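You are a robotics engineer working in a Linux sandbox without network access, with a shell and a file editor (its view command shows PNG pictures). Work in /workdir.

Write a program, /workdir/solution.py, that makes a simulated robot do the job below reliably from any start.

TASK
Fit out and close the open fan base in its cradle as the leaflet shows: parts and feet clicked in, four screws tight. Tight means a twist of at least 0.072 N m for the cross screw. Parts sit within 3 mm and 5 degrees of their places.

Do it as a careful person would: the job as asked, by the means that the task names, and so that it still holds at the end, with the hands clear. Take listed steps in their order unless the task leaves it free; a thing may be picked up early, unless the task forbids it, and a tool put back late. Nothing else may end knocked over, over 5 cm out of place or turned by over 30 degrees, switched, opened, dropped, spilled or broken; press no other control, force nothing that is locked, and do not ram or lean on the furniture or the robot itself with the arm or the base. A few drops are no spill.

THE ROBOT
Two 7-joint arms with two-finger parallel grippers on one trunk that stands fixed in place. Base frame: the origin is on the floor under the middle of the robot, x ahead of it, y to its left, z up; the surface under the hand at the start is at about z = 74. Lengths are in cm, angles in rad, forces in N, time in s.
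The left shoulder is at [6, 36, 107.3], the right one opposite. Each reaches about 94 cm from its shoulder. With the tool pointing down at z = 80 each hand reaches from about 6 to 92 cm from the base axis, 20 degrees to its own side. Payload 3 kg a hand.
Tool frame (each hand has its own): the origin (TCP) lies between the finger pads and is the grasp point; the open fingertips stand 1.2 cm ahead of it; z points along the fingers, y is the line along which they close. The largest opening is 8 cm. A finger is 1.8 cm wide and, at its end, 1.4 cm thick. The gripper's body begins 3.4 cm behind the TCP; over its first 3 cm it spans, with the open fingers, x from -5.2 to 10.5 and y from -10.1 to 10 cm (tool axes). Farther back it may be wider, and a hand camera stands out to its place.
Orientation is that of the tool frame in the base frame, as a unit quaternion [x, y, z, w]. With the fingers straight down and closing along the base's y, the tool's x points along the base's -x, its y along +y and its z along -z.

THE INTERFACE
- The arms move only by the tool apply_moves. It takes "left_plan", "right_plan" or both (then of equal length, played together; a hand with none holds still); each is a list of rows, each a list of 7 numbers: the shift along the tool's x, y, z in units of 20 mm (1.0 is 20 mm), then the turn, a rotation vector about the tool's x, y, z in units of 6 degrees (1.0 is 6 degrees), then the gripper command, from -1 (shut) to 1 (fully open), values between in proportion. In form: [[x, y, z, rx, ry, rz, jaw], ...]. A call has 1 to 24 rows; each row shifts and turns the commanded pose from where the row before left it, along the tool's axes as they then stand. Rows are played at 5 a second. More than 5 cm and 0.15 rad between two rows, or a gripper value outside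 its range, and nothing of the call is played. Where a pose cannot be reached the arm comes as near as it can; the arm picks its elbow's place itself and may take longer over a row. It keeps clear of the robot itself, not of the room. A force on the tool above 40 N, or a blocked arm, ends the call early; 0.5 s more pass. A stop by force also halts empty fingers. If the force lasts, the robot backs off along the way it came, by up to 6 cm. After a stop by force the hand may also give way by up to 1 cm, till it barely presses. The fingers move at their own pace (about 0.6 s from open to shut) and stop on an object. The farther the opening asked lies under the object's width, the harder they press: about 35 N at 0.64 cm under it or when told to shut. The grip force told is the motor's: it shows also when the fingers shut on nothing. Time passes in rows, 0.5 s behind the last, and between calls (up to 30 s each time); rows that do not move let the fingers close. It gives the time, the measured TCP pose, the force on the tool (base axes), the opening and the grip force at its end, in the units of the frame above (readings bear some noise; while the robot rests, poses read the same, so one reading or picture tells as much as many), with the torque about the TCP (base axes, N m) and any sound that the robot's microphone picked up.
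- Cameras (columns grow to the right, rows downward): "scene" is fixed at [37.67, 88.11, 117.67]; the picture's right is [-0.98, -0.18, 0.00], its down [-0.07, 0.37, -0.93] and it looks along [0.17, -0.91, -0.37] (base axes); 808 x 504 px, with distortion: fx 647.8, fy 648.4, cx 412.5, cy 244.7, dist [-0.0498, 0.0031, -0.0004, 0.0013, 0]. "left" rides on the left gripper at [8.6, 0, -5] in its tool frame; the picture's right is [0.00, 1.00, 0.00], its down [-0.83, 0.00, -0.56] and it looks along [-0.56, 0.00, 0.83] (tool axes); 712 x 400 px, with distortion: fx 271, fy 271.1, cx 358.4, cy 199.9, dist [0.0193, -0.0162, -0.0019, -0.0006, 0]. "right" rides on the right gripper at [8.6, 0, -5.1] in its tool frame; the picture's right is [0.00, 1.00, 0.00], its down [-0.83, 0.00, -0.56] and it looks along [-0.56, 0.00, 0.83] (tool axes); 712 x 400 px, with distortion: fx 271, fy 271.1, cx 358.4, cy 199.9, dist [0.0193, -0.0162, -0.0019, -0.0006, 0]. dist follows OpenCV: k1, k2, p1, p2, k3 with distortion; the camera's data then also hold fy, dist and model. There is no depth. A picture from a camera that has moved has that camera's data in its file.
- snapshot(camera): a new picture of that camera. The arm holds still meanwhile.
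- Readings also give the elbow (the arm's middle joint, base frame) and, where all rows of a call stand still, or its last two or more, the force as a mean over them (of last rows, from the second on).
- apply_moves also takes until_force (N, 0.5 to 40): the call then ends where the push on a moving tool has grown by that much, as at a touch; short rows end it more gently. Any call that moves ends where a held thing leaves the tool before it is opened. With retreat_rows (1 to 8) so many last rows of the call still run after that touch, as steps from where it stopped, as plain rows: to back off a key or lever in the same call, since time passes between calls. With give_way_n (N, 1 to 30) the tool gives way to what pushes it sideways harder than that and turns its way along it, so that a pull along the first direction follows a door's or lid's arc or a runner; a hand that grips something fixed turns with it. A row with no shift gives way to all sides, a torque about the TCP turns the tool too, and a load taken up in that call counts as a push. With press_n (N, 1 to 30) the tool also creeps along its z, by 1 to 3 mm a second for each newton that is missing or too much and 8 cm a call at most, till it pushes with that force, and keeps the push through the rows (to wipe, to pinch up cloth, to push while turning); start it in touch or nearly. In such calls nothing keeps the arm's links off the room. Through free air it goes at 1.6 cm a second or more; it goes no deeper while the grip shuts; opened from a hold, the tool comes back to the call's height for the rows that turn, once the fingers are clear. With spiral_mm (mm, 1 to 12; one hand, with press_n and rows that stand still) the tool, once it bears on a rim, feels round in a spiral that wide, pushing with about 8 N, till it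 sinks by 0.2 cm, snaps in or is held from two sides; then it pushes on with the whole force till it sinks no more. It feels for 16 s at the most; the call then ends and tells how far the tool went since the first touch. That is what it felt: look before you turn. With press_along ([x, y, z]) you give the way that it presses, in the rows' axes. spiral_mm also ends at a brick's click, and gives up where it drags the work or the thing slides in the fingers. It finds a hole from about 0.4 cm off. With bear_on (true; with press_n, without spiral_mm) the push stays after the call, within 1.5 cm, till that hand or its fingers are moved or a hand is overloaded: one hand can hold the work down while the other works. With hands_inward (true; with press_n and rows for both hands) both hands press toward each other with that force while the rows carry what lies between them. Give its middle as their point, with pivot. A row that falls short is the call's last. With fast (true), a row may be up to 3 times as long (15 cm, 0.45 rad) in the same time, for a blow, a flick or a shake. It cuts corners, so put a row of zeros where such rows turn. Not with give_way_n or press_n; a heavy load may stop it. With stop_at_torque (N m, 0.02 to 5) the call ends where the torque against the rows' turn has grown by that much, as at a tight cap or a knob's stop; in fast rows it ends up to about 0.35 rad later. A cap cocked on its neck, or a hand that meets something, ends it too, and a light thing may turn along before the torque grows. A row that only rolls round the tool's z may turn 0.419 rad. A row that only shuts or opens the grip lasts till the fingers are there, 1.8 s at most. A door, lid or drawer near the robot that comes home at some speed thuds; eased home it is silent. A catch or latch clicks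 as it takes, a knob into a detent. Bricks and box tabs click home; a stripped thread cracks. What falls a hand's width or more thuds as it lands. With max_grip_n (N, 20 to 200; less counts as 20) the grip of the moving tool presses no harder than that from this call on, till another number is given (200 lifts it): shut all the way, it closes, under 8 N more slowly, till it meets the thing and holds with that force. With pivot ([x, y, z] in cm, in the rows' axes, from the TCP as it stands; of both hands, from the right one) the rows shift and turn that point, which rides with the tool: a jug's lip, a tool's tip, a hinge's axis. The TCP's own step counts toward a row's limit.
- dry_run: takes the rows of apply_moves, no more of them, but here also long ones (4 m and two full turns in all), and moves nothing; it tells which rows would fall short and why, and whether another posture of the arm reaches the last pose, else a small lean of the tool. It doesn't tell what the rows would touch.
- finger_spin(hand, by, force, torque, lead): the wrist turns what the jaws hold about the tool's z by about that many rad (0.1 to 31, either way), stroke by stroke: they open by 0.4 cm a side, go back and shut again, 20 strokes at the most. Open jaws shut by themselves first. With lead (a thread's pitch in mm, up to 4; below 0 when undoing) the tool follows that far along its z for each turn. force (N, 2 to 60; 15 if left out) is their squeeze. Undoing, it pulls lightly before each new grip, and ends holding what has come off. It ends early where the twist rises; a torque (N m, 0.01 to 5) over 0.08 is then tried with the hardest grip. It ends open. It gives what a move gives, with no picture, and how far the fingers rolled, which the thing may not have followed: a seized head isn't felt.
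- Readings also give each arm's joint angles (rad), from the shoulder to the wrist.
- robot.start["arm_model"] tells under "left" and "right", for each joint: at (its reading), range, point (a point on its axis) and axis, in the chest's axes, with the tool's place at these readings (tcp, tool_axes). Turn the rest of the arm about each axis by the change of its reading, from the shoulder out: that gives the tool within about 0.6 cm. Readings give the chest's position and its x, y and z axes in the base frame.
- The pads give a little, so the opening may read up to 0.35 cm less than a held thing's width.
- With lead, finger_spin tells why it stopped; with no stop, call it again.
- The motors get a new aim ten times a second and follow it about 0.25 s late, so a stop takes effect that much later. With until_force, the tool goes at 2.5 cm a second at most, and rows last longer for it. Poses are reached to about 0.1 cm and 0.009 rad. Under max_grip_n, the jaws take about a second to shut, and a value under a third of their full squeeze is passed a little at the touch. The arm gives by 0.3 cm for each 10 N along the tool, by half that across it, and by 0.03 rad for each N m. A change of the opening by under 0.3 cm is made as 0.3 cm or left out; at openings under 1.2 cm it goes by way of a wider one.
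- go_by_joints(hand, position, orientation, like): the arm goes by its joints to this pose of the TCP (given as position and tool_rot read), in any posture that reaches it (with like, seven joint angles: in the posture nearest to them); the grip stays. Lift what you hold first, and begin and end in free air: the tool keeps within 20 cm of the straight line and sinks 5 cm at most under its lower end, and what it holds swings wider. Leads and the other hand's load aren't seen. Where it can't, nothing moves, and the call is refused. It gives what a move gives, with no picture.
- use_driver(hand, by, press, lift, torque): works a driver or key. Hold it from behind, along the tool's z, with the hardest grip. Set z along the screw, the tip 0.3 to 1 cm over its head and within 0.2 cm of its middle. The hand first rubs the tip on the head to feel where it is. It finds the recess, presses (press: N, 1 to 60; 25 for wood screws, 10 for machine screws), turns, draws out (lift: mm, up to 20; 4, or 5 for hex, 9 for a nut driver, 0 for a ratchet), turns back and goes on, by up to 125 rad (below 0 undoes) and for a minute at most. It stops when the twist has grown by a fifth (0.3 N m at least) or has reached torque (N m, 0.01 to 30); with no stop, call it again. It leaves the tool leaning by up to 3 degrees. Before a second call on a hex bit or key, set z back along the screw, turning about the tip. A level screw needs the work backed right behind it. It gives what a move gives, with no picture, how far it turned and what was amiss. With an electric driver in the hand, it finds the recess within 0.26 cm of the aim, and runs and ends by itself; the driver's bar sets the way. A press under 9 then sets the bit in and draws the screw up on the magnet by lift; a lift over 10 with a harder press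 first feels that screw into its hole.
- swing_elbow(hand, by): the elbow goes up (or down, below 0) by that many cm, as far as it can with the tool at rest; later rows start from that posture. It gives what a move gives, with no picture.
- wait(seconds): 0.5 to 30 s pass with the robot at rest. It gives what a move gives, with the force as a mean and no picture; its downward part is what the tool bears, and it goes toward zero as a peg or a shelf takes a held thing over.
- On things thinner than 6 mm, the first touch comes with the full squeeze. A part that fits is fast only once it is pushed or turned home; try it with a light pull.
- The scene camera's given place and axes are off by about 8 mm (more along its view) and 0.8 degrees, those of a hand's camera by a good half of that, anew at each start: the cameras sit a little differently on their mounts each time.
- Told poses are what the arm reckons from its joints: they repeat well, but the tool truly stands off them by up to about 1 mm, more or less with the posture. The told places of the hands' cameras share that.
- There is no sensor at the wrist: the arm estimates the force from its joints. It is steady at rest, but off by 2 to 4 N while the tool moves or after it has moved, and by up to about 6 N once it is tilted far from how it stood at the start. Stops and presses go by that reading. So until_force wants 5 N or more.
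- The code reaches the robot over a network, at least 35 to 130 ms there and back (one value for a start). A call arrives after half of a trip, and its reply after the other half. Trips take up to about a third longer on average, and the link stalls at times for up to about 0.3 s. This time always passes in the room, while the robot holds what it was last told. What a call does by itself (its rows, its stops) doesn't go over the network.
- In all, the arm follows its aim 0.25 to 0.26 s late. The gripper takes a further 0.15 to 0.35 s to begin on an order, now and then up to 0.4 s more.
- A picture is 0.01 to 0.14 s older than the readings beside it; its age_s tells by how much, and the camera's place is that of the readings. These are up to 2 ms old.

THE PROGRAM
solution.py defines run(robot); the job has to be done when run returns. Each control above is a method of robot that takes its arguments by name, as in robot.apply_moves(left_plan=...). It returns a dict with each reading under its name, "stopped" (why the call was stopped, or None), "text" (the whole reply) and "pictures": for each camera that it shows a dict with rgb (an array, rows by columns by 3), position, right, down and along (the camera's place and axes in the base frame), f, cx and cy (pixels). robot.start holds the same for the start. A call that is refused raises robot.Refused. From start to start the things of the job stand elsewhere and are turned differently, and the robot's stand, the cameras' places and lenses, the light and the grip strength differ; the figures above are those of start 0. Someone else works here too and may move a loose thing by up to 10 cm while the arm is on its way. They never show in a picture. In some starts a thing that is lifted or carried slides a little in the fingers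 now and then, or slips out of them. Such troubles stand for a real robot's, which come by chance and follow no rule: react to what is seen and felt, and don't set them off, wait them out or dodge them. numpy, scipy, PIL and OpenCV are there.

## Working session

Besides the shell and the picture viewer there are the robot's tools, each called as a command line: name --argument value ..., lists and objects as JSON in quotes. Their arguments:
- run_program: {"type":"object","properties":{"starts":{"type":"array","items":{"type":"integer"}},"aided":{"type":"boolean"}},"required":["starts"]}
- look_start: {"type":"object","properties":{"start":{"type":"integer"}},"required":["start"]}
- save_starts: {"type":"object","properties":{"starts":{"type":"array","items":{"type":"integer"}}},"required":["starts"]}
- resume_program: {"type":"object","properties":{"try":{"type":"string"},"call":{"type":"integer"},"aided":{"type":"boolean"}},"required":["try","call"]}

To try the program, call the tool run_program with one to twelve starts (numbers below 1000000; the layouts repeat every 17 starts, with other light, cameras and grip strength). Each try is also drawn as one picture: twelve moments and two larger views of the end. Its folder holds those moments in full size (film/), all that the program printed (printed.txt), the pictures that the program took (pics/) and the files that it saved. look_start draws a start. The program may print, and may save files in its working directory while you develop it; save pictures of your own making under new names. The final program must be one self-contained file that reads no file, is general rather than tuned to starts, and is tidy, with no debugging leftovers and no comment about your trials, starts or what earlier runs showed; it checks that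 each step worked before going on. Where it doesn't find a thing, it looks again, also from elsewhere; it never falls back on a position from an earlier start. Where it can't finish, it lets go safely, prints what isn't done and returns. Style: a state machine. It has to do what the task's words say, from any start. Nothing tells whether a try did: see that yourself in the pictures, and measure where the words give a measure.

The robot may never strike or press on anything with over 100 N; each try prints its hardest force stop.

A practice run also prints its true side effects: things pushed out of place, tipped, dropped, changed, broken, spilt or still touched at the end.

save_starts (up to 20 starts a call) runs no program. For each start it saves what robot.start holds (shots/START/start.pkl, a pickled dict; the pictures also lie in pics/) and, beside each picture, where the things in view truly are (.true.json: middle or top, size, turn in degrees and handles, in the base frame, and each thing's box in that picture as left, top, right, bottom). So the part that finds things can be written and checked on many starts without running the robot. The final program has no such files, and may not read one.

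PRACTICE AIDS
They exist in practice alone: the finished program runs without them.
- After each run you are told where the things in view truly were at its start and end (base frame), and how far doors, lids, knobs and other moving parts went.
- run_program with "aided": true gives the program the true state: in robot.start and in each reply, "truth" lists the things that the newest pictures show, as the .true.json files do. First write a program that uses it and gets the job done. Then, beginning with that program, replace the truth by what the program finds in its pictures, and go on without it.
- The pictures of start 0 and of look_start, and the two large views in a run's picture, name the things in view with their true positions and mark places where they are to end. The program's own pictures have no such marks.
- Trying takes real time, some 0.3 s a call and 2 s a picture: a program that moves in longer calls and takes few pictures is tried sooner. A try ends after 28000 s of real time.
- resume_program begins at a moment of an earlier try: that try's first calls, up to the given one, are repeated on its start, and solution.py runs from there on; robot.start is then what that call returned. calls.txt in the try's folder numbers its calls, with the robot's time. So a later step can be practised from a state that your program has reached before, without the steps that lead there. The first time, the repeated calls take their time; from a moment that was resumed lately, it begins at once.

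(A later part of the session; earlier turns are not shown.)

```bash
cd /workdir/dev/src; cat 30_arm.py 40_plan.py 42_grasp.py
```

```text
# ---------------------------------------------------------------------------------- moving

def hand_rot(angles):
    """The tool's axes for (yaw, pitch, roll). All zero: fingers down, camera toward the robot.

    A positive pitch lowers the camera's side of the hand.
    """
    turn = Rotation.from_euler('ZYX', np.asarray(angles, float) * [1, -1, 1], degrees=True)
    return turn.as_matrix() * [-1, 1, -1]


def hand_angles(R, near_yaw):
    a = Rotation.from_matrix(R * [-1, 1, -1]).as_euler('ZYX', degrees=True) * [1, -1, 1]
    a[..., 0] = near_yaw + wrap(a[..., 0] - near_yaw)
    return a


def finger_points(width):
    """Points on the fingers' outside, in the tool frame."""
    across = span(-0.9, 0.9, 0.6)
    one = np.vstack([lattice(across, span(0, 1.45, 0.5), [1.2]), lattice([-0.9, 0.9], [0, 1.5], [0.4, -0.6]),
                     lattice([-1, 0, 1], [2.1], [-1.6]), lattice([-1, 0, 1], [2.7], [-2.8])]) + [0, width / 2, 0]
    return np.vstack([one, one * [1, -1, 1]])


HAND_POINTS = np.vstack([
    lattice([-1.8, 0, 1.8], span(-10.1, 10.1, 1.5), [-3.4]),       # palm
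    lattice([-3.2, 3.2], span(-10.1, 10.1, 3), [-8]),
    lattice([-3.4, -5.3], [-2, 0, 2], [-4.4]),                     # box behind the palm
    lattice([4, 6.5], [-2.3, 0, 2.3], [-5]),                       # camera on its bracket
    lattice([8.5, 10.5], [-2.3, 0, 2.3], [-3.5]),
    lattice([11.8], [-2.3, 2.3], [-5.6]),
    ring(4.6, -12, 8), ring(6, -18, 8), ring(6, -26, 8)])          # wrist


class Ground:
    """Heights of all that stands on the bench, on a grid round the cradle."""
    CELL = 0.1
    CORNER = np.array([-45.0, -75.0])
    SIZE = (950, 1350)
    MARGINS = (0.1, 0.5, 1.2)

    def __init__(self, cradle, closed=False, solids=()):
        self.to_cradle = cradle.inv()
        heights = np.full(self.SIZE, TABLE, np.float32)
        x = self.CORNER[0] + self.CELL * np.arange(self.SIZE[0])[:, None]
        y = self.CORNER[1] + self.CELL * np.arange(self.SIZE[1])[None, :]
        for edge, low, high in LEAFLETS:
            heights += np.clip((x - edge) * 1.5, 0, 28) * ((low < y) & (y < high))
        self.paint(heights, FIXTURES + [PLATE_EDGE + PLATE_TOP * UP if closed else HOLLOW])
        solids = sorted(map(self.to_cradle, solids), key=lambda points: points[:, 2].max())
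        heights = np.maximum(heights, self.paint(np.zeros_like(heights), solids))
        sizes = [2 * round(m / self.CELL) + 1 for m in self.MARGINS]
        self.maps = [cv2.dilate(heights, cv2.getStructuringElement(cv2.MORPH_ELLIPSE, (n, n))) for n in sizes]

    def paint(self, heights, solids):
        for points in solids:
            hull = cv2.convexHull(np.round((points[:, 1::-1] - self.CORNER[::-1]) / self.CELL).astype(np.int32))
            cv2.fillConvexPoly(heights, hull, float(points[:, 2].max()))
        return heights

    def gap(self, points, margin=0):
        """How high the points are above what is under them, widened by one of the MARGINS."""
        cell = np.round((self.to_cradle(points)[..., :2] - self.CORNER) / self.CELL).astype(int)
        cell = np.clip(cell, 0, np.array(self.SIZE) - 1)
        return points[..., 2] - self.maps[margin][cell[..., 0], cell[..., 1]]

    def clearance(self, points, pos, R, margin):
        return self.gap(points @ np.swapaxes(R, -1, -2) + pos[..., None, :], margin).min(-1)

    def room(self, pos, angles, width, margin=0):
        """Free height under a hand; its body is given a wider berth than its fingers."""
        R = hand_rot(angles)
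        return np.minimum(self.clearance(finger_points(width), pos, R, margin),
                          self.clearance(HAND_POINTS, pos, R, min(margin + 1, 2)) - 0.2)


class Arm:
    """One arm. It keeps the commanded pose, since the robot takes steps from that."""
    UPPER, FORE, WRIST, FLANGE = 32.66, 39.28, 8.8, 20.7
    REACH = 71.0

    def __init__(self, robot, side):
        self.robot, self.side = robot, side
        self.sign = 1 if side == 'left' else -1
        model = robot.start['arm_model'][side]
        self.shoulder = np.add(robot.start['chest position'], model['point'][0])
        self.twist_range = np.sort(self.sign * np.degrees(model['range'][6]))
        self.reply = robot.start
        self.angles = np.zeros(3)
        self.jaw = 8.0
        self.parked = False
        self.cradle = None                     # the cradle's place as this arm reckons it
        self.pick = None                       # its last grasp
        self.load = None                       # the thing in the hand, with its pose in the tool frame
        self.mount = Pose()                    # how the camera sits off its told place
        self.gain = np.ones(3, np.float32)     # the camera's colour balance
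        self.skew = robot.start['pictures'][side]['position'] - self.tool(CAMERA.p)
        self.sync()

    def read(self, name):
        return np.array(self.reply[f'{self.side}_{name}'], float)

    @property
    def tool(self):
        return Pose(self.read('position'), Rotation.from_quat(self.read('tool_rot')).as_matrix())

    @property
    def width(self):
        return float(self.read('width'))

    def sync(self):
        self.pos, self.angles = self.tool.p, hand_angles(self.tool.R, self.angles[0])

    def posture(self, pos, angles):
        """Spare reach (cm), spare turn of the last joint, wrist bend and wrist centre."""
        R = hand_rot(angles)
        z = R[..., 2]
        flange = pos - self.FLANGE * z
        forearm = unit((flange - self.shoulder) * [1, 1, 0])
        for _ in range(3):
            back = -unit(forearm - z * dot(forearm, z)[..., None])
            wrist = flange + self.WRIST * back
            line = wrist - self.shoulder
            length = np.linalg.norm(line, axis=-1)
            cosine = (length ** 2 + self.FORE ** 2 - self.UPPER ** 2) / (2 * length * self.FORE)
            slope = np.arcsin(line[..., 2] / length) - np.arccos(np.clip(cosine, -1, 1)) - 0.212
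            forearm = unit(line * [1, 1, 0]) * np.cos(slope)[..., None] + UP * np.sin(slope)[..., None]
        rough = np.asarray(angles)[..., 0] - heading(line)
        twist = rough + wrap(np.degrees(np.arctan2(dot(back, R[..., 1]), dot(back, R[..., 0]))) - rough)
        spare = np.minimum(twist - self.twist_range[0], self.twist_range[1] - twist)
        bend = np.degrees(np.arccos(np.clip(dot(forearm, z), -1, 1)))
        downward = dot(unit(np.cross(forearm, z)), unit(np.cross(UP, forearm))) > -0.45
        return np.minimum(self.REACH - length, length - 24), spare, np.where(downward, bend, -bend), wrist

    def reaches(self, pos, angles, spare_turn=8):
        reach, turn, bend, wrist = self.posture(pos, angles)
        return (reach > 0) & (turn > spare_turn) & (bend > 10) & (wrist[..., 2] > TABLE + 11)

    def unwound(self, pos, angles):
        """The same orientation, with the yaw counted so that the last joint can take it."""
        middle = heading(pos - self.shoulder) + self.twist_range.mean()
        angles = np.array(angles, float)
        angles[..., 0] = middle + wrap(angles[..., 0] - middle)
        return angles

    def placing(self, tip):
        """The pose of the hand that brings the lower tip of its load to a pose."""
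        tool = tip @ (self.load.pose @ Pose(self.load.shape.tip)).inv()
        return tool.p, self.unwound(tool.p, hand_angles(tool.R, 0))

    @property
    def tip(self):
        return self.tool(self.load.pose(self.load.shape.tip))

    def play(self, rows, **options):
        """Plays rows of (shift in cm, turn in degrees, opening in cm). True if none was cut short."""
        rows = np.array(rows, float) / [2, 2, 2, 6, 6, 6, 4] - [0, 0, 0, 0, 0, 0, 1]
        for first in range(0, len(rows), 24):
            plan = {self.side + '_plan': rows[first:first + 24].tolist()}
            self.reply = self.robot.apply_moves(**plan, **options)
            if self.load and ('left the tool' in (self.reply['stopped'] or '') or self.width < 0.25):
                self.sync()
                raise Slip(f'the {self.load.shape.name} slipped from the fingers')
            if self.reply['stopped'] or 'out of reach' in self.reply['text']:
                return False
        return True

    def rows(self, path, step=4.5):
        """Rows that lead through the poses (position, angles) of a path."""
        rows, last = [], np.r_[self.pos, self.angles]
        for pos, angles in path:
            goal = np.r_[pos, angles]
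            count = max(np.linalg.norm(goal[:3] - last[:3]) / step, np.linalg.norm(goal[3:] - last[3:]) / 8, 1)
            poses = np.linspace(last, goal, int(np.ceil(count)) + 1)
            R = hand_rot(poses[:, 3:])
            shifts = np.einsum('nij,ni->nj', R[:-1], np.diff(poses[:, :3], axis=0))
            turns = Rotation.from_matrix(R[:-1].transpose(0, 2, 1) @ R[1:]).as_rotvec(degrees=True)
            rows += [[*shift, *turn, self.jaw] for shift, turn in zip(shifts, turns)]
            last = goal
        return rows

    def follow(self, path, step=4.5):
        if not self.play(self.rows(path, step)):
            self.sync()
            raise Trouble(f"the {self.side} arm stopped: {self.reply['stopped'] or 'out of reach'}")
        self.pos, self.angles = (np.array(v, float) for v in path[-1])

    def go(self, pos, angles=None, step=4.5):
        self.follow([(pos, self.angles if angles is None else angles)], step)

    def rise(self, height, step=4.5):
        """Goes straight up, and takes up the commanded pose anew if pressing has shifted it."""
        self.go(self.pos + height * UP, step=step)
        off = Rotation.from_matrix(self.tool.R.T @ hand_rot(self.angles)).magnitude()
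        if np.linalg.norm(self.tool.p - self.pos) > 0.2 or off > 0.012:
            self.sync()

    def settle(self, pos, angles):
        """Goes to a pose nearby, and mends what the arm misses it by."""
        for _ in range(4):
            self.go(pos, angles, step=1.0)
            off = Rotation.from_matrix(self.tool.R.T @ hand_rot(angles)).magnitude()
            if np.linalg.norm(self.tool.p - pos) < 0.05 and off < 0.004:
                return
            self.sync()

    def touch(self, depth, force=6):
        """Goes down till it meets something, by some depth at most. True if it did."""
        goal = self.pos - depth * UP
        self.play(self.rows([(goal, self.angles)], step=0.15), until_force=force)
        self.pos = goal
        if self.reply['stopped']:
            self.sync()
        return bool(self.reply['stopped'])

    def press(self, force, count, turn=(0, 0, 0), **options):
        """Presses straight down through some rows that may turn the tool. True if something clicked."""
        self.play([[0, 0, 0, *turn, self.jaw]] * count, press_n=force, press_along=(-self.tool.R[2]).tolist(), **options)
        self.sync()
        heard = ' '.join(line for line in self.reply['text'].splitlines() if 'heard' in line)
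        return 'snap' in heard or 'click' in heard

    def roll(self, turn):
        """Turns the upright hand about its own axis, clockwise as seen from above."""
        count = int(abs(turn) / 22.1) + 1
        if not self.play([[0, 0, 0, 0, 0, turn / count, self.jaw]] * count):
            self.sync()
            raise Trouble(f'the {self.side} wrist stopped')
        self.angles = self.angles - [turn, 0, 0]

    def grip(self, opening):
        self.jaw = opening
        self.play([[0, 0, 0, 0, 0, 0, opening]] * 2)

    def route(self, ground, pos, angles, opening, via=()):
        """A path to a pose that arches over what is in the way and stays within reach. A load is kept low."""
        corners = np.array([self.pos, *via, pos], float)
        if self.load:
            corners[:, 2] = corners[:, 2].min()
        lengths = np.r_[0, np.cumsum(np.linalg.norm(np.diff(corners, axis=0), axis=1) + 1e-6)]
        turn = np.subtract(angles, self.angles)
        t = np.linspace(0, 1, int(max(lengths[-1] / (2.5 if self.load else 4), np.linalg.norm(turn) / 7.5)) + 2)
        points = np.column_stack([np.interp(t * lengths[-1], lengths, c) for c in corners.T])
        points[[0, -1]] = self.pos, pos
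        turns = self.angles + t[:, None] * turn
        inner = np.minimum(t, 1 - t)
        if abs(turn[0]) > 40:
            turns[:, 1:] *= np.clip(1 - inner / 0.35, 0, 1)[:, None]
        berth = np.clip(0.25 * lengths[-1] + 0.04 * np.abs(turn).sum(), 0.3, 1.6)
        for _ in range(3):
            needed = np.pad(points[:, 2] + berth - self.headroom(ground, points, turns, opening), 1, mode='edge')
            points[:, 2] = np.max([points[:, 2], needed[:-2], needed[1:-1], needed[2:]], axis=0)
            short = np.maximum(0, -self.posture(points, turns)[0]) * (inner > 0) * (apart(points, self.shoulder) > 50)
            points -= unit((points - self.shoulder) * [1, 1, 0]) * short[:, None]
        return list(zip(points, turns)) + [(pos, angles)]

    def headroom(self, ground, pos, angles, opening):
        free = np.min([ground.room(pos, angles, width, 2) for width in span(self.width, opening or self.width, 3)], axis=0)
        if self.load:
            free = np.minimum(free, ground.clearance(self.load.pose(self.load.shape.points), pos, hand_rot(angles), 2))
        return free

    def shoot(self):
        return View(self.robot.snapshot(camera=self.side)['pictures'][self.side], self)


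# ---------------------------------------------------------------------------------- planning

# Camera stations round the cradle: x, y, height above the bench, the hand's yaw and pitch.
TOURS = {'left': [(-22, 13, 27, 0, -15), (-12, 1, 22, 0, 0), (1, 2, 27, 55, -8),
                  (0, 13, 22, -90, -10), (16, 9, 23, -180, -25), (4, 0, 20, -180, -30)],
         'right': [(-22, -17, 27, 0, -15), (-12, -6, 22, 0, 0), (3, -14, 27, -65, -12),
                   (0, -17, 22, 90, -10), (16, -11, 23, 180, -25), (4, -4, 20, 180, -30)]}

# Where a thing stands in close looks: degrees right and down in the picture, and its distance.
CLOSE_LOOKS = np.array([(0, -23, 12), (30, 2, 14), (-30, 2, 14)], float)


def within_reach(arm, pos, angles):
    """The position, drawn toward the shoulder as far as need be."""
    for _ in range(3):
        pos = pos - unit((pos - arm.shoulder) * [1, 1, 0]) * max(0, -arm.posture(pos, angles)[0])
    return pos


def station(arm, frame, x, y, height, yaw, pitch):
    angles = np.array([frame.yaw + yaw, pitch, 0])
    return within_reach(arm, frame([x, y, TABLE + height]) - hand_rot(angles) @ CAMERA.p, angles), angles


def sight_line(angles, right, down):
    """The direction in which the camera sees what stands so many degrees off the picture's middle."""
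    return hand_rot(angles) @ CAMERA.R @ unit(np.r_[np.tan(np.radians([right, down])), 1])


def plan_looks(arm, ground, point, zoom, avoid_yaws):
    """Hand poses for close looks at a point from several sides: (cost, arm, positions, angles)."""
    angles = lattice(span(-240, 240, 15), [0, -15, -30], [0])
    rays = np.stack([sight_line(angles, right, down) for right, down, _ in CLOSE_LOOKS], axis=1)
    pos = point - rays * CLOSE_LOOKS[:, 2:] * zoom - hand_rot(angles)[:, None] @ CAMERA.p
    cost = np.abs(angles[:, 0] - arm.angles[0]) / 120 - angles[:, 1] / 30 + 1.5 * arm.parked
    for i in range(len(CLOSE_LOOKS)):
        for _ in range(3):
            back = np.maximum(0, 1 - ground.room(pos[:, i], angles, 8, 2)) / -rays[:, i, 2]
            pos[:, i] -= rays[:, i] * back[:, None]
            cost += back / 3
        sight = point - rays[:, i, None] * span(2, 10, 0.5)[:, None]
        cost += 3 * (ground.gap(sight - UP, 1).min(1) < 0)
        cost += 1000 * ~(arm.reaches(pos[:, i], angles) & (ground.room(pos[:, i], angles, 8, 2) > 0.5))
    for yaw in avoid_yaws:
        cost += 6 * (np.abs(wrap(angles[:, 0] - yaw)) < 80)
    best = cost.argmin()
    return cost[best], arm, pos[best], angles[best]



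def detour(cradle, start, goal):
    """Corners of a way that keeps a load beside the cradle for as long as it can."""
    start, goal = cradle.inv()([start, goal])
    corners = lattice([-13, 13], [-18, 18, start[1], goal[1]], [start[2]])
    ways = [[]] + [[a] for a in corners] + [[a, b] for a in corners for b in corners]

    def cost(way):
        legs = np.linspace([start, *way], [*way, goal], 40)
        over = np.all(np.abs(legs[..., :2]) < (9.5, 15), axis=-1).mean(0)
        return apart(legs[0], legs[-1]) @ (1 + 3 * over) + 2 * len(way)
    return [cradle(corner) for corner in min(ways, key=cost)]


# How a thing is taken: its widths in the fingers along its x and y, the line on it that the pads
# should cover, the lowest that the fingers should reach on it, the hand's yaws against it, and the
# tilts at which it comes to rest when it is let go at up to some tilt.
Grip = collections.namedtuple('Grip', 'widths line floor spins rests')
ANY_SPIN, SQUARE = np.arange(0, 360, 15), np.arange(0, 360, 90)
LEVEL, CUBE = {1: 0, 180: 180}, {28: 0, 150: 90, 180: 180}
GRIPS = {CAPACITOR: Grip((1.92, 3.72), lattice([0], [0], span(-0.2, 0.6, 0.1)), 0.05, SQUARE, CUBE),
         SWITCH: Grip((2.94, 3.33), lattice([0], [0], span(-0.2, 1.0, 0.1)), -0.15, SQUARE, CUBE),
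         TERMINAL: Grip((3.52, 1.93), lattice([0], [0], span(-0.2, 0.9, 0.1)), -0.05, SQUARE, CUBE),
         PLATE: Grip((2.8, 3.17), lattice([0], [0.45], span(0.2, 1.2, 0.1)), 0.2, [0, 180], LEVEL),
         FOOT: Grip((1.65, 1.65), lattice([0], [0], span(-0.4, 0.7, 0.1)), -0.3, ANY_SPIN, {1: 0, 44: 32, 125: 95, 180: 180}),
         SCREW: Grip((0.78, 0.78), lattice([0], [0], span(0.3, 0.75, 0.05)), 0.15, ANY_SPIN, {7: 0, 150: 80, 180: 180}),
         DRIVER: Grip((3.2, 3.2), lattice([0], [0], [6.3]), -10, ANY_SPIN, LEVEL)}
PAD_POINTS = lattice(span(-0.8, 0.8, 0.1), [0], span(0.3, 1.3, 0.05))

# A grasp. Hold is the thing's pose in the hand; spin and lean are the hand's yaw and pitch against the thing.
Pick = collections.namedtuple('Pick', 'cost arm pos angles width opening hold spin lean')
# A grasp and where it leads: which spot, the thing's turn there, and the hand's pose.
Move = collections.namedtuple('Move', 'cost pick spot turn pos angles')


def pose_cost(arm, ground, pos, angles, opening):
    """How awkward hand poses are; infinite where the arm falls short or the hand has no room."""
    cost = np.full(len(pos), np.inf)
    fine = arm.reaches(pos, angles) & arm.reaches(pos + 3 * UP, angles)
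    pos, angles = pos[fine], angles[fine]
    if fine.any():
        tight, near, wide = (ground.room(pos, angles, opening, margin) for margin in range(3))
        reach, turn, bend, _ = arm.posture(pos, angles)
        cost[fine] = (np.where(tight < 0.08, np.inf, 5 * np.maximum(0, 0.3 - tight)) + 1.5 * (near < 0.08) + 0.6 * (wide < 0.08)
                      + ramp(reach, 2, 0) + ramp(turn, 25, 8) + ramp(bend, 25, 10)
                      + np.abs(angles[:, 1]) / 25 + np.abs(angles[:, 2]) / 6)
    return cost


def plan_picks(arm, ground, thing, upright):
    """The best grasp for each way of setting the hand against the thing, the cheapest first."""
    grip = GRIPS[thing.shape]
    middle = grip.line.mean(0)
    picks = []
    for lean in range(-180, 180, 3):
        R = thing.pose.R @ hand_rot(lattice(grip.spins, [lean], [0]))
        usable = np.flatnonzero((R[:, 2, 2] < -0.55) & (R[:, 2, 0] > -0.45) & (np.abs(R[:, 2, 1]) < 0.27))
        if not len(usable):
            continue
        axis = hand_rot([0, lean, 0])[2]
        line = PAD_POINTS[:, None] + (grip.line - middle)[:, 2:] * axis
        cover = ramp(np.minimum(0.875 - np.abs(line[..., 0]), 0.925 - np.abs(line[..., 2] - 0.275)), 0, 0.5).mean(1)
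        lowest = middle[2] + (finger_points(0)[finger_points(0)[:, 2] > 0] @ axis).min() - PAD_POINTS @ axis
        merit = (5 * (1 - cover) + 12 * upright * np.maximum(0, grip.floor - lowest)
                 + 0.3 * np.abs(PAD_POINTS).sum(1) + np.where(cover < 0.25, np.inf, 0))
        pads, merit = PAD_POINTS[merit < np.inf], merit[merit < np.inf]
        for i in usable:
            pos = thing.pose(middle) - pads @ R[i].T
            angles = arm.unwound(pos[0], hand_angles(R[i], 0))
            if not arm.reaches(pos[len(pos) // 2], angles):
                continue
            width = grip.widths[int(grip.spins[i] % 180 == 0)]
            for spare, extra in ((1.2, 0), (0.6, 1.2)):
                fingers = finger_points(width + spare)
                free = ground.clearance(fingers[np.abs(fingers[:, 0]) > 0.8], pos, R[i], 0)
                k = np.argmin(merit + np.where(free < 0.08, np.inf, 5 * np.maximum(0, 0.3 - free)))
                cost = merit[k] + extra + pose_cost(arm, ground, pos[[k]], angles[None], width + spare)[0]
                if cost < np.inf:
                    cost += abs(angles[0] - arm.angles[0]) / 300 + arm.parked
                    hold = Pose(pos[k], R[i]).inv() @ thing.pose
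                    picks.append(Pick(cost, arm, pos[k], angles, width, width + spare, hold, grip.spins[i], lean))
    return sorted(picks, key=lambda pick: pick.cost)


def plan_scoops(arm, ground, thing):
    """Rough grasps from above for a thing that lies awkwardly; they only serve to move it."""
    corners = thing.pose(thing.shape.corners)
    options = lattice(span(0, 350, 10), [0, -15, -30, 15], [0, -12, 12], [0, -0.6, 0.6], [0, -0.2, 0.2])
    R = hand_rot(options[:, :3])
    local = corners @ R
    widths = np.ptp(local[..., 1], axis=1)
    middles = (local.min(1) + local.max(1)) / 2 + np.c_[options[:, 3:], np.full(len(R), -0.4)]
    picks = []
    for opening in np.arange(1.5, 6.1, 0.5):
        fits = np.flatnonzero((opening > widths + 0.5) & (opening < widths + 1.5))
        if not len(fits):
            continue
        pos = np.einsum('nij,nj->ni', R[fits], middles[fits])
        angles = arm.unwound(pos, options[fits, :3])
        raised = np.maximum(0, 0.12 - ground.room(pos, angles, opening))
        pos[:, 2] += raised
        cost = (4 + pose_cost(arm, ground, pos, angles, opening) + 6 * raised + 3 * widths[fits] - 2 * opening
                + 2 * np.abs(options[fits, 3:]).sum(1) + arm.parked + np.where(raised > 0.3 + 0.4 * np.ptp(corners[:, 2]), np.inf, 0))
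        k = cost.argmin()
        if cost[k] < np.inf:
            hold = Pose(pos[k], R[fits[k]]).inv() @ thing.pose
            picks.append(Pick(cost[k], arm, pos[k], angles[k], widths[fits[k]], opening, hold, 0, None))
    return picks


def plan_move(picks, ground, shape, spots, yaws=ANY_SPIN, most_lean=None):
    """The cheapest way to bring a thing's lower tip to one of the spots, or None.

    With most_lean it has to arrive upright; without, it is turned as far toward upright as may be.
    """
    best, tried = None, set()
    bounds, rests = np.array(list(GRIPS[shape].rests.items())).T
    for pick in sorted(picks, key=lambda pick: pick.cost):
        way = pick.arm, pick.lean, GRIPS[shape].spins is ANY_SPIN or pick.spin
        if way in tried or (most_lean and abs(pick.lean) > most_lean) or (best and pick.cost > best.cost):
            continue
        tried.add(way)
        if pick.lean is None:
            pitches = pick.angles[1:2]
        else:
            pitches = [pick.lean] if most_lean else np.r_[span(-50, 24, 6), np.clip(pick.lean, -50, 24)]
        options = lattice(range(len(spots)), np.add(yaws, pick.spin), pitches, [0])
        index, R = options[:, 0].astype(int), hand_rot(options[:, 1:])
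        pos = spots[index] - R @ pick.hold(shape.tip)
        pos[:, 2] = spots[index, 2] - (R[:, 2] @ pick.hold(shape.corners).T).min(1)
        angles = pick.arm.unwound(pos, options[:, 1:])
        tops = R @ pick.hold.R[:, 2]
        tilt = np.degrees(np.arccos(np.clip(tops[:, 2], -1, 1)))
        rest = rests[np.searchsorted(bounds, tilt)]
        cost = (pick.cost + pose_cost(pick.arm, ground, pos, angles, pick.width + 0.6) + index / 20
                + np.abs(angles[:, 0] - pick.angles[0]) / 300 + rest / 6 + np.abs(tilt - rest) / 15
                + abs(pick.lean or 0) / 60 + (rest > 0) * tops[:, 0])
        k = cost.argmin()
        if cost[k] < (best.cost if best else np.inf):
            best = Move(cost[k], pick, index[k], R[k] @ pick.hold.R, pos[k], angles[k])
    return best


def free_spots(cradle, ground, thing):
    """Places on the bench with room all round, the handiest first."""
    spots = cradle(lattice(np.arange(-21, 22, 3), np.arange(-33, 27, 3), [TABLE]))
    around = np.vstack([ring(radius, 0, 24) for radius in span(0, thing.shape.radius + 4, 1.5)])
    crowding = np.mean(ground.gap(spots[:, None] + around, 2) < -0.05, axis=1)
    cost = 60 * crowding + apart(spots, thing.pose.p) / 25 + apart(spots, np.array([52, 0, 0])) / 12
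    return spots[np.argsort(cost)[:10]]
```

```bash
cd /workdir/dev/src; cat 50_hands.py 60_job.py
```

```text
# ---------------------------------------------------------------------------------- handling

class Missing(Trouble):
    """A thing is not where it was last seen."""


class Bench:
    """What is known of the bench, and the ways of looking at and handling the things on it."""

    def __init__(self, robot):
        self.arms = [Arm(robot, 'left'), Arm(robot, 'right')]
        self.cradle = self.base = None
        self.things = []                       # loose on the bench
        self.fitted = []                       # in the base, with poses in its frame
        self.maps = {}

    def count(self, shape):
        return sum(thing.shape is shape for thing in self.fitted)

    def ground(self, things=None):
        things = self.things if things is None else things
        key = self.cradle, self.base, len(self.fitted), *(thing.pose for thing in things)
        if key not in self.maps:
            solids = [s for thing in things for s in thing.solids]
            solids += [self.base(s) for thing in self.fitted for s in thing.solids]
            self.maps = dict(list(self.maps.items())[-3:])
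            self.maps[key] = Ground(self.cradle, self.count(PLATE), solids)
        return self.maps[key]

    def ground_round(self, thing):
        return self.ground([other for other in self.things if other is not thing])

    def park(self, arm):
        if not arm.parked:
            arm.follow(arm.route(self.ground(), np.array([38.0, 50 * arm.sign, 108]), np.zeros(3)))
            arm.parked = True

    def travel(self, arm, pos, angles):
        """Only one arm is over the bench at a time."""
        self.park(self.arms[arm is self.arms[0]])
        arm.parked = False
        arm.follow(arm.route(self.ground(), pos, angles))

    def look(self, arm, pos, angles):
        if not arm.load:
            arm.grip(8.0)
        self.travel(arm, pos, angles)
        return arm.shoot()

    def look_down_at(self, arm, point, angles, distance):
        pos = within_reach(arm, point - sight_line(angles, 0, -15) * distance - hand_rot(angles) @ CAMERA.p, angles)
        return self.look(arm, pos + UP * max(0, 1 - arm.headroom(self.ground(), pos, angles)), angles)

    def inspect(self, thing):
        """Measures a thing from close by, from a second side if need be. False if it is not there."""
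        shape, yaws = thing.shape, []
        ground = self.ground_round(thing)
        support = self.ground([other for other in self.things if other.shape is PLATE and other is not thing])
        for _ in range(2):
            plans = [plan_looks(arm, ground, thing.pose.p, 1 if shape.radius < 5 else 1.7, yaws) for arm in self.arms]
            cost, arm, stations, angles = min(plans, key=lambda plan: plan[0])
            if cost > 500:
                break
            yaws.append(angles[0])
            views = [self.look(arm, pos, angles) for pos in stations]
            for view in views:
                view.ground = ground
            seen = locate(shape, views, support, thing.pose.p, 0.7 + 0.1 * shape.width, tries=8)
            if seen.score > SEEN:
                level = seen.pose.tilt < (6 if shape in (SCREW, FOOT) else 20)
                thing.pose = Pose(seen.pose.p, rot('Z', seen.pose.yaw)) if level else seen.pose
                return True
            if seen.score < 0.27:
                break
        return False

    def measure_base(self, arm, angles):
        """The base has play in its cradle: finds it anew by its bosses, with the hand turned as given."""
        for distance in (10.5, 14):
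            ends = sorted(self.base([(0, 10, RIM_TOP), (0, -9.5, RIM_TOP)]), key=lambda end: apart(end, arm.pos))
            views = [self.look_down_at(arm, end, angles, distance) for end in ends]
            bosses = find_spots(views, 'boss', self.base, BOSSES, 0.9)
            change, good = solve(lambda x: misses(bosses, slid(self.base, *x[:3]).moved(x[3] * UP)),
                                 np.array([0.5, 0.5, 0.04, 0.03]))
            if good >= 3:
                self.base = slid(self.base, *change[:3])
                return
        raise Trouble('the bosses of the base were not seen')

    def fetch(self, shape):
        """The handiest loose thing of a shape, freshly measured."""
        arm = min(self.arms, key=lambda arm: arm.parked)
        things = [thing for thing in self.things if thing.shape is shape]
        if not things:
            raise Missing(f'no {shape.name} was found')
        return self.confirm(min(things, key=lambda thing: thing.pose.tilt + apart(thing.pose.p, arm.shoulder)))

    def confirm(self, thing):
        if not self.inspect(thing):
            raise Missing(f'the {thing.shape.name} is not where it was')
        return thing

    def plan(self, thing, spots, yaws=ANY_SPIN, most_lean=None, arms=None):
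        ground = self.ground_round(thing)
        upright = bool(most_lean) or thing.pose.tilt < 6
        picks = [pick for arm in arms or self.arms for pick in plan_picks(arm, ground, thing, upright)]
        return plan_move(sorted(picks, key=lambda pick: pick.cost), ground, thing.shape, np.array(spots), yaws, most_lean)

    def take(self, thing, pick):
        arm, shape, pose = pick.arm, thing.shape, thing.pose
        arm.grip(pick.opening)
        self.travel(arm, pick.pos + 2.5 * UP, pick.angles)
        view = arm.shoot()
        view.ground = self.ground_round(thing)
        if view.shows(pose(shape.points)).mean() > 0.6:
            seen = recheck(shape, [view], pose, (0.12, 0.12, 0.01, 0.05, 0.05, 0.5))
            if seen.score < 0.25:
                raise Missing(f'the {shape.name} is not where it was')
            pose = seen.pose if seen.score > SEEN else pose
        tool = pose @ pick.hold.inv()
        arm.settle(tool.p + 2.5 * UP, hand_angles(tool.R, pick.angles[0]))
        if arm.touch(2.5, force=8) and arm.pos[2] > tool.p[2] + 0.3:
            raise Missing(f'the fingers met something on their way to the {shape.name}')
        off = tool.R.T @ (tool.p - arm.tool.p)
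        arm.grip(0.0)
        if abs(arm.width - pick.width) > 0.15 + 0.06 * pick.width:
            arm.grip(pick.opening)
            raise Missing(f'the fingers did not get hold of the {shape.name}')
        self.things.remove(thing)
        arm.pick, arm.load = pick, Thing(shape, pick.hold.moved(off * [1, 0, 1]), 1.0)
        arm.rise(1.5, step=0.5)

    def release(self, arm, spare=0.6):
        """Opens the hand and lifts it clear. Gives the thing as it stood at that moment."""
        thing = Thing(arm.load.shape, arm.tool @ arm.load.pose, 1.0)
        arm.load = None
        arm.grip(max(arm.width + spare, 1.4))
        arm.rise(2.5, step=1.0)
        return thing

    def offer(self, arm, mouth, depth, mark=None, nudge=(0, 0, 0)):
        """Lowers the load's tip into an opening till it touches. Gives how deep it went.

        The mouth is the tip's pose at the opening's top; where a mark shows the opening, it is corrected.
        """
        pos, angles = arm.placing(mouth)
        self.travel(arm, pos + 0.5 * UP + hand_rot(angles) @ [-0.55, 0, -0.7], angles)
        view = arm.shoot()
        if arm.width < arm.pick.width - 0.45:
            raise Missing(f'the {arm.load.shape.name} has left the fingers')
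        arm.load = follow_load(arm.load, view)
        hole = find_spot(view, mark, Pose(), mouth.p, 0.7) if mark else None
        if hole is not None:
            mouth.p = hole
        pos, angles = arm.placing(mouth)
        arm.settle(pos + 0.35 * UP + rot('Z', angles[0]) @ nudge, angles)
        arm.touch(depth + 0.9)
        return mouth.p[2] - arm.tip[2]

    def insert(self, arm, find_mouth, depth, mark=None, press=None):
        """Puts the load into an opening: till it is in by more than half the depth, or till it clicks."""
        for attempt, nudge in enumerate([(0, 0, 0)] * 2 + list(ring(0.12, 0, 4)[[0, 2, 1, 3]]) + list(ring(0.22, 0, 2))):
            sunk = self.offer(arm, find_mouth(attempt), depth, mark, nudge)
            if (arm.press(26, 8) or arm.press(30, 10)) if press and sunk > depth - 0.5 else not press and sunk > 0.55 * depth:
                return self.release(arm)
            arm.load.pose = arm.load.pose.moved(arm.tool.R[2] * sunk)
            arm.rise(1.6)
        raise Trouble(f'the {arm.load.shape.name} did not go in')

    def set_down(self, arm, pos, angles):
        self.travel(arm, pos + 1.5 * UP, angles)
        arm.touch(2.3)
        self.things.append(self.release(arm))

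    def shift(self, thing):
        """Moves a thing to where it is out of the way and easier to take, and turns it toward upright."""
        if thing.shape is SCREW:
            rack = [hole for hole in SCREW_RACK
                    if all(apart(self.cradle(hole), other.pose.p) > 2.5 for other in self.things)]
            in_rack = apart(self.cradle(SCREW_RACK), thing.pose.p).min() < 0.5
            move = rack and not in_rack and self.plan(thing, self.cradle(rack) - 0.35 * UP, most_lean=66)
            if move:
                arm = move.pick.arm
                self.take(thing, move.pick)
                mouth = Pose(arm.cradle(rack[move.spot]), move.turn)
                self.things.append(self.insert(arm, lambda again: mouth, 0.45, 'hole'))
                return
        spots = free_spots(self.cradle, self.ground_round(thing), thing)
        move = self.plan(thing, spots)
        if move:
            arm = move.pick.arm
            self.take(thing, move.pick)
            lift = (thing.shape.tip - thing.shape.corners) @ move.turn[2]
            tip = Pose(spots[move.spot] + lift.max() * UP, move.turn)
            self.offer(arm, tip, 0.0)
            self.things.append(self.release(arm))
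            return
        near = [other for other in self.things if other is not thing and other.shape.radius < 5
                and apart(other.pose.p, thing.pose.p) < 10]
        if not near:
            raise Trouble(f'no hand can take the {thing.shape.name}')
        self.blocker = min(near, key=lambda other: apart(other.pose.p, thing.pose.p))


# ---------------------------------------------------------------------------------- the job

STOCK = {PLATE: 1, DRIVER: 1, CAPACITOR: 1, TERMINAL: 1, SWITCH: 1, FOOT: 3, SCREW: 4}
# The parts in the leaflet's order: the mouth of each pocket, and the yaws at which the part may sit.
POCKETS = {CAPACITOR: ((0, 5.6, 77.8), [0]), SWITCH: ((0, -0.4, 77.8), [0, 180]), TERMINAL: ((0, -5.9, 77.8), [0, 180])}


class Job(Bench):
    """The state machine. Each state does one step and checks it; next_state reads off what is left."""

    def __init__(self, robot):
        super().__init__(robot)
        self.first_views = [View(robot.start['pictures'][arm.side], arm) for arm in self.arms]
        self.surveys = 0
        self.surveyed = False
        self.blocker = None
        self.screws = ['out'] * len(SCREW_HOLES)             # then 'loose', 'down' and 'tight'
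        self.given_up = set()

    def next_state(self):
        driving = any(arm.load and arm.load.shape is DRIVER for arm in self.arms)
        if not self.cradle:
            return self.find_cradle
        if driving:
            return self.tighten if 'down' in self.screws and self.tighten not in self.given_up else self.return_driver
        if any(arm.load for arm in self.arms):
            return self.put_back
        if not self.surveyed:
            return self.survey
        if self.blocker:
            return self.make_room
        if not all(map(self.count, POCKETS)):
            return self.fit_part
        if not self.count(PLATE):
            return self.fit_plate
        if 'loose' in self.screws:
            return self.run_down
        if 'out' in self.screws:
            return self.set_screw
        if 'down' in self.screws:
            return self.take_driver
        if self.count(FOOT) < STOCK[FOOT]:
            return self.fit_foot
        return None

    def find_cradle(self):
        views = self.first_views or [arm.shoot() for arm in self.arms]
        self.first_views = None
        cradle, score = find_cradle(views)
        if score < 0.45:
            for arm in self.arms:
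                arm.go(np.array([55.0, 16 * arm.sign, arm.pos[2] + 3]))
            raise Trouble('the cradle was not seen')
        self.cradle = self.base = cradle

    def survey(self):
        """Both hands tour the bench, each time a little elsewhere; the first tour also calibrates the cameras."""
        aside = ring(2.5 * min(self.surveys, 1), 0, 5)[2 * self.surveys % 5]
        self.surveys += 1
        views = []
        for arm in sorted(self.arms[::-1], key=lambda arm: arm.parked):
            tour = [self.look(arm, *station(arm, self.cradle.moved(aside), *stop)) for stop in TOURS[arm.side]]
            if not arm.cradle:
                cradle, base, good = calibrate(arm, tour, self.cradle)
                if good < 25:
                    arm.mount = Pose()
                    raise Trouble(f'the {arm.side} camera did not make out the cradle')
                self.cradle, self.base, arm.cradle = cradle, base, cradle
            views += tour
        survey = Survey(views, self.cradle, self.count(PLATE))
        self.things, self.blocker = [], None
        for shape, total in STOCK.items():
            wanted = total - self.count(shape)
            for thing in survey.find(shape, wanted, self.things):
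                if wanted and (thing.score > SURE or thing.score > MAYBE and self.inspect(thing)):
                    self.things.append(thing)
                    wanted -= 1
        self.surveyed = True

    def make_room(self):
        thing, self.blocker = self.blocker, None
        self.shift(self.confirm(thing))

    def put_back(self):
        arm = next(arm for arm in self.arms if arm.load)
        self.set_down(arm, arm.pick.pos, arm.pick.angles)

    def fit_part(self):
        shape = next(shape for shape in POCKETS if not self.count(shape))
        mouth, yaws = POCKETS[shape]
        part = self.fetch(shape)
        move = self.plan(part, [self.base(mouth) - 0.8 * UP], yaws, most_lean=33)
        if not move:
            return self.shift(part)
        arm, turn = move.pick.arm, rot('Z', round(Pose(R=move.turn).yaw / 180) * 180)
        self.measure_base(arm, move.angles)
        self.take(part, move.pick)

        def find_mouth(again):
            if again:
                self.measure_base(arm, move.angles)
            return self.base @ Pose(mouth, turn)
        self.fitted.append(Thing(shape, self.base.inv() @ self.insert(arm, find_mouth, 0.7, press=True).pose, 1.0))

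    def fit_plate(self):
        plate = next((thing for thing in self.things if thing.shape is PLATE), None)
        for thing in self.things:
            if plate and thing is not plate and any(plate.covers(p, 0.6) for p in thing.pose(thing.shape.corners)):
                self.blocker = thing
                return
        plate = self.fetch(PLATE)
        move = self.plan(plate, [self.base(PLATE_TOP * UP)], [self.base.yaw], most_lean=33)
        if not move:
            return self.shift(plate)
        arm = move.pick.arm
        self.measure_base(arm, move.angles)
        self.take(plate, move.pick)
        mouth = self.base.moved(RIM_TOP * UP)
        for _ in range(4):
            sunk = self.offer(arm, mouth, 0.3)
            if sunk < 0.2:
                arm.press(10, 4, spiral_mm=3)
                sunk = RIM_TOP - arm.tip[2]
            if sunk > 0.2:
                break
            arm.rise(2.0)
        self.release(arm)
        self.fitted.append(Thing(PLATE, Pose(PLATE_TOP * UP), 1.0))
        self.measure_plate(arm, move.angles)

    def measure_plate(self, arm, angles):
        views = [self.look_down_at(arm, end, angles, 13) for end in self.base([(0, 7, RIM_TOP), (0, -7, RIM_TOP)])]
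        seen = recheck(PLATE, views, self.base.moved(PLATE_TOP * UP), (0.3, 0.3, 0.1, 1.5, 1.5, 2))
        self.base = Pose.level(*seen.pose.p[:2], seen.pose.yaw)
        return seen

    def set_screw(self):
        holes = [i for i, stage in enumerate(self.screws) if stage == 'out']
        mouths = self.base(SCREW_HOLES[holes] + PLATE_TOP * UP)
        screw = self.fetch(SCREW)
        move = self.plan(screw, mouths - 0.6 * UP, most_lean=30)
        if not move:
            return self.shift(screw)
        self.take(screw, move.pick)
        mouth = Pose(mouths[move.spot], move.turn)
        self.insert(move.pick.arm, lambda again: mouth, 0.6, 'eye')
        self.base = self.base.moved(mouth.p - mouths[move.spot])
        self.fitted.append(Thing(SCREW, Pose(SCREW_HOLES[holes[move.spot]] + 79.9 * UP), 1.0))
        self.screws[holes[move.spot]] = 'loose'

    def run_down(self):
        """Spins a loose screw down with the fingertips, which ride just above the rim."""
        index = self.screws.index('loose')
        pose = self.base @ Pose(SCREW_HOLES[index] + 79.9 * UP)
        pos = at_height(pose.p, RIM_TOP + 3.7)
        arm = max(self.arms, key=lambda arm: min(arm.posture(pos, np.zeros(3))[0], 3) - arm.parked)
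        arm.grip(1.8)
        self.travel(arm, pos, np.array([self.base.yaw, 0, 0]))
        seen = recheck(SCREW, [arm.shoot()], pose, (0.25, 0.25, 0.03, 2, 2, 0.1))
        head = seen.pose(0.5 * UP) if seen.score > 0.3 else pose.p
        arm.settle(at_height(head, RIM_TOP + 2.4), arm.angles)
        arm.touch(1.8)
        rim = arm.tool.p[2]
        arm.settle(at_height(head, rim + 0.14), np.zeros(3))
        start = heading(pos - arm.shoulder) + arm.twist_range.mean() + 132
        arm.roll(arm.angles[0] - start)
        for _ in range(10):
            arm.grip(0.0)
            arm.roll(264)
            arm.grip(1.8)
            arm.roll(-264)
        arm.rise(1.2)
        arm.grip(0.0)
        arm.touch(1.6)
        height = arm.tool.p[2] - rim
        arm.rise(2.0)
        if height > 0.55:
            raise Trouble('a screw did not go down')
        self.screws[index] = 'down'

    def swivel(self, arm, spot, angles, pitch):
        """Stands the screwdriver on its tip and turns the hand about the pads to another pitch."""
        hold = arm.load.pose
        self.travel(arm, spot + 1.5 * UP - hand_rot(angles) @ hold(DRIVER.tip), angles)
        if not arm.touch(3.0):
            raise Trouble('the screwdriver did not meet the holder')
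        arm.press(8, 3)
        turn = pitch - angles[1]
        calls = int(np.ceil(abs(turn) / 8))
        pads = Pose((0, 0, 0.3))
        for _ in range(calls):
            arm.press(8, 4, turn=(0, -turn / calls / 4, 0), pivot=pads.p.tolist())
            arm.load.pose = pads @ Pose(R=rot('Y', turn / calls)) @ pads.inv() @ arm.load.pose
        arm.rise(3.0)

    def take_driver(self):
        driver = self.fetch(DRIVER)
        above = self.base(SCREW_HOLES + (PLATE_TOP + 20) * UP)
        arms = [arm for arm in self.arms if arm.posture(above, np.zeros(3))[0].min() > 0.5]
        spot = self.cradle([2.5, -21.2, HOLDER_TOP])
        move = self.plan(driver, [spot], most_lean=100, arms=arms)
        if not move:
            raise Trouble('no hand can take the screwdriver')
        self.take(driver, move.pick)
        self.stand = spot, move.angles
        self.swivel(move.pick.arm, spot, move.angles, 0)

    def tighten(self):
        arm = next(arm for arm in self.arms if arm.load)
        index = self.screws.index('down')
        screw = self.base @ Pose(SCREW_HOLES[index] + 79.42 * UP)
        angles = np.array([heading(screw.p - arm.shoulder) + arm.twist_range.mean() + 110, 0, 0])
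        self.travel(arm, screw(2.8 * UP) - hand_rot(angles) @ arm.load.pose(DRIVER.tip), angles)
        view = arm.shoot()
        arm.load = follow_load(arm.load, view)
        arm.load = recheck(DRIVER, [view.in_hand()], arm.load.pose, (0.2, 0.2, 0.05, 2, 2, 0.1))
        seen = recheck(SCREW, [view], screw, (0.25, 0.25, 0.01, 0.1, 0.1, 0.1))
        turn = rot('Z', Pose(R=hand_rot(angles) @ arm.load.pose.R).yaw)
        arm.settle(*arm.placing(Pose(seen.pose(1.9 * UP), turn)))
        arm.touch(2.0, force=5)
        moments, levels = [], []
        for _ in range(30):
            arm.press(9, 2, turn=-3 * arm.tool.R[2], pivot=arm.load.pose(DRIVER.tip).tolist())
            moments.append(arm.read('moment')[2])
            levels.append(arm.tip[2])
            if len(moments) > 5 and np.mean(moments[-3:]) - np.mean(moments[:-3]) > 0.3:
                self.screws[index] = 'tight'
                break
        arm.rise(3.0)
        if self.screws[index] != 'tight':
            raise Trouble('the screwdriver did not get a screw tight')

    def return_driver(self):
        arm = next(arm for arm in self.arms if arm.load)
        spot, angles = self.stand
        self.swivel(arm, spot, angles * [1, 0, 0], angles[1] - 8 * np.sign(angles[1]))
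        self.travel(arm, arm.pick.pos + 5 * UP, arm.pick.angles)
        arm.touch(6.0)
        self.things.append(self.release(arm, 1.2))

    def fit_foot(self):
        holes = [hole for hole in FOOT_HOLES if not any(t.shape is FOOT and apart(t.pose.p, hole) < 1 for t in self.fitted)]
        mouths = self.base(holes + PLATE_TOP * UP)
        foot = self.fetch(FOOT)
        move = self.plan(foot, mouths - 0.4 * UP, most_lean=24)
        if not move:
            return self.shift(foot)
        self.take(foot, move.pick)
        mouth = Pose(mouths[move.spot], move.turn)
        self.insert(move.pick.arm, lambda again: mouth, 0.25, 'eye', press=True)
        self.base = self.base.moved(mouth.p - mouths[move.spot])
        self.fitted.append(Thing(FOOT, Pose(holes[move.spot] + 80.4 * UP), 1.0))

    def recover(self, trouble):
        for arm in self.arms:
            if arm.load and arm.width < arm.pick.width - 0.45:
                arm.load, self.surveyed = None, False
            if not arm.parked:
                arm.sync()
                arm.rise(2.0)
        if isinstance(trouble, Missing):
            self.surveyed = False

    def run(self):
        failures = collections.Counter()
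        for _ in range(90):
            state = self.next_state()
            if state is None or state in self.given_up:
                break
            try:
                self.step(state)
            except (Trouble, self.arms[0].robot.Refused) as trouble:
                print(f'{state.__name__}: {trouble}')
                failures[state] += 1
                if failures[state] >= 4:
                    self.given_up.add(state)
                self.recover(trouble)
        for arm in self.arms:
            self.park(arm)

    def step(self, state):
        state()


def run(robot):
    Job(robot).run()
```

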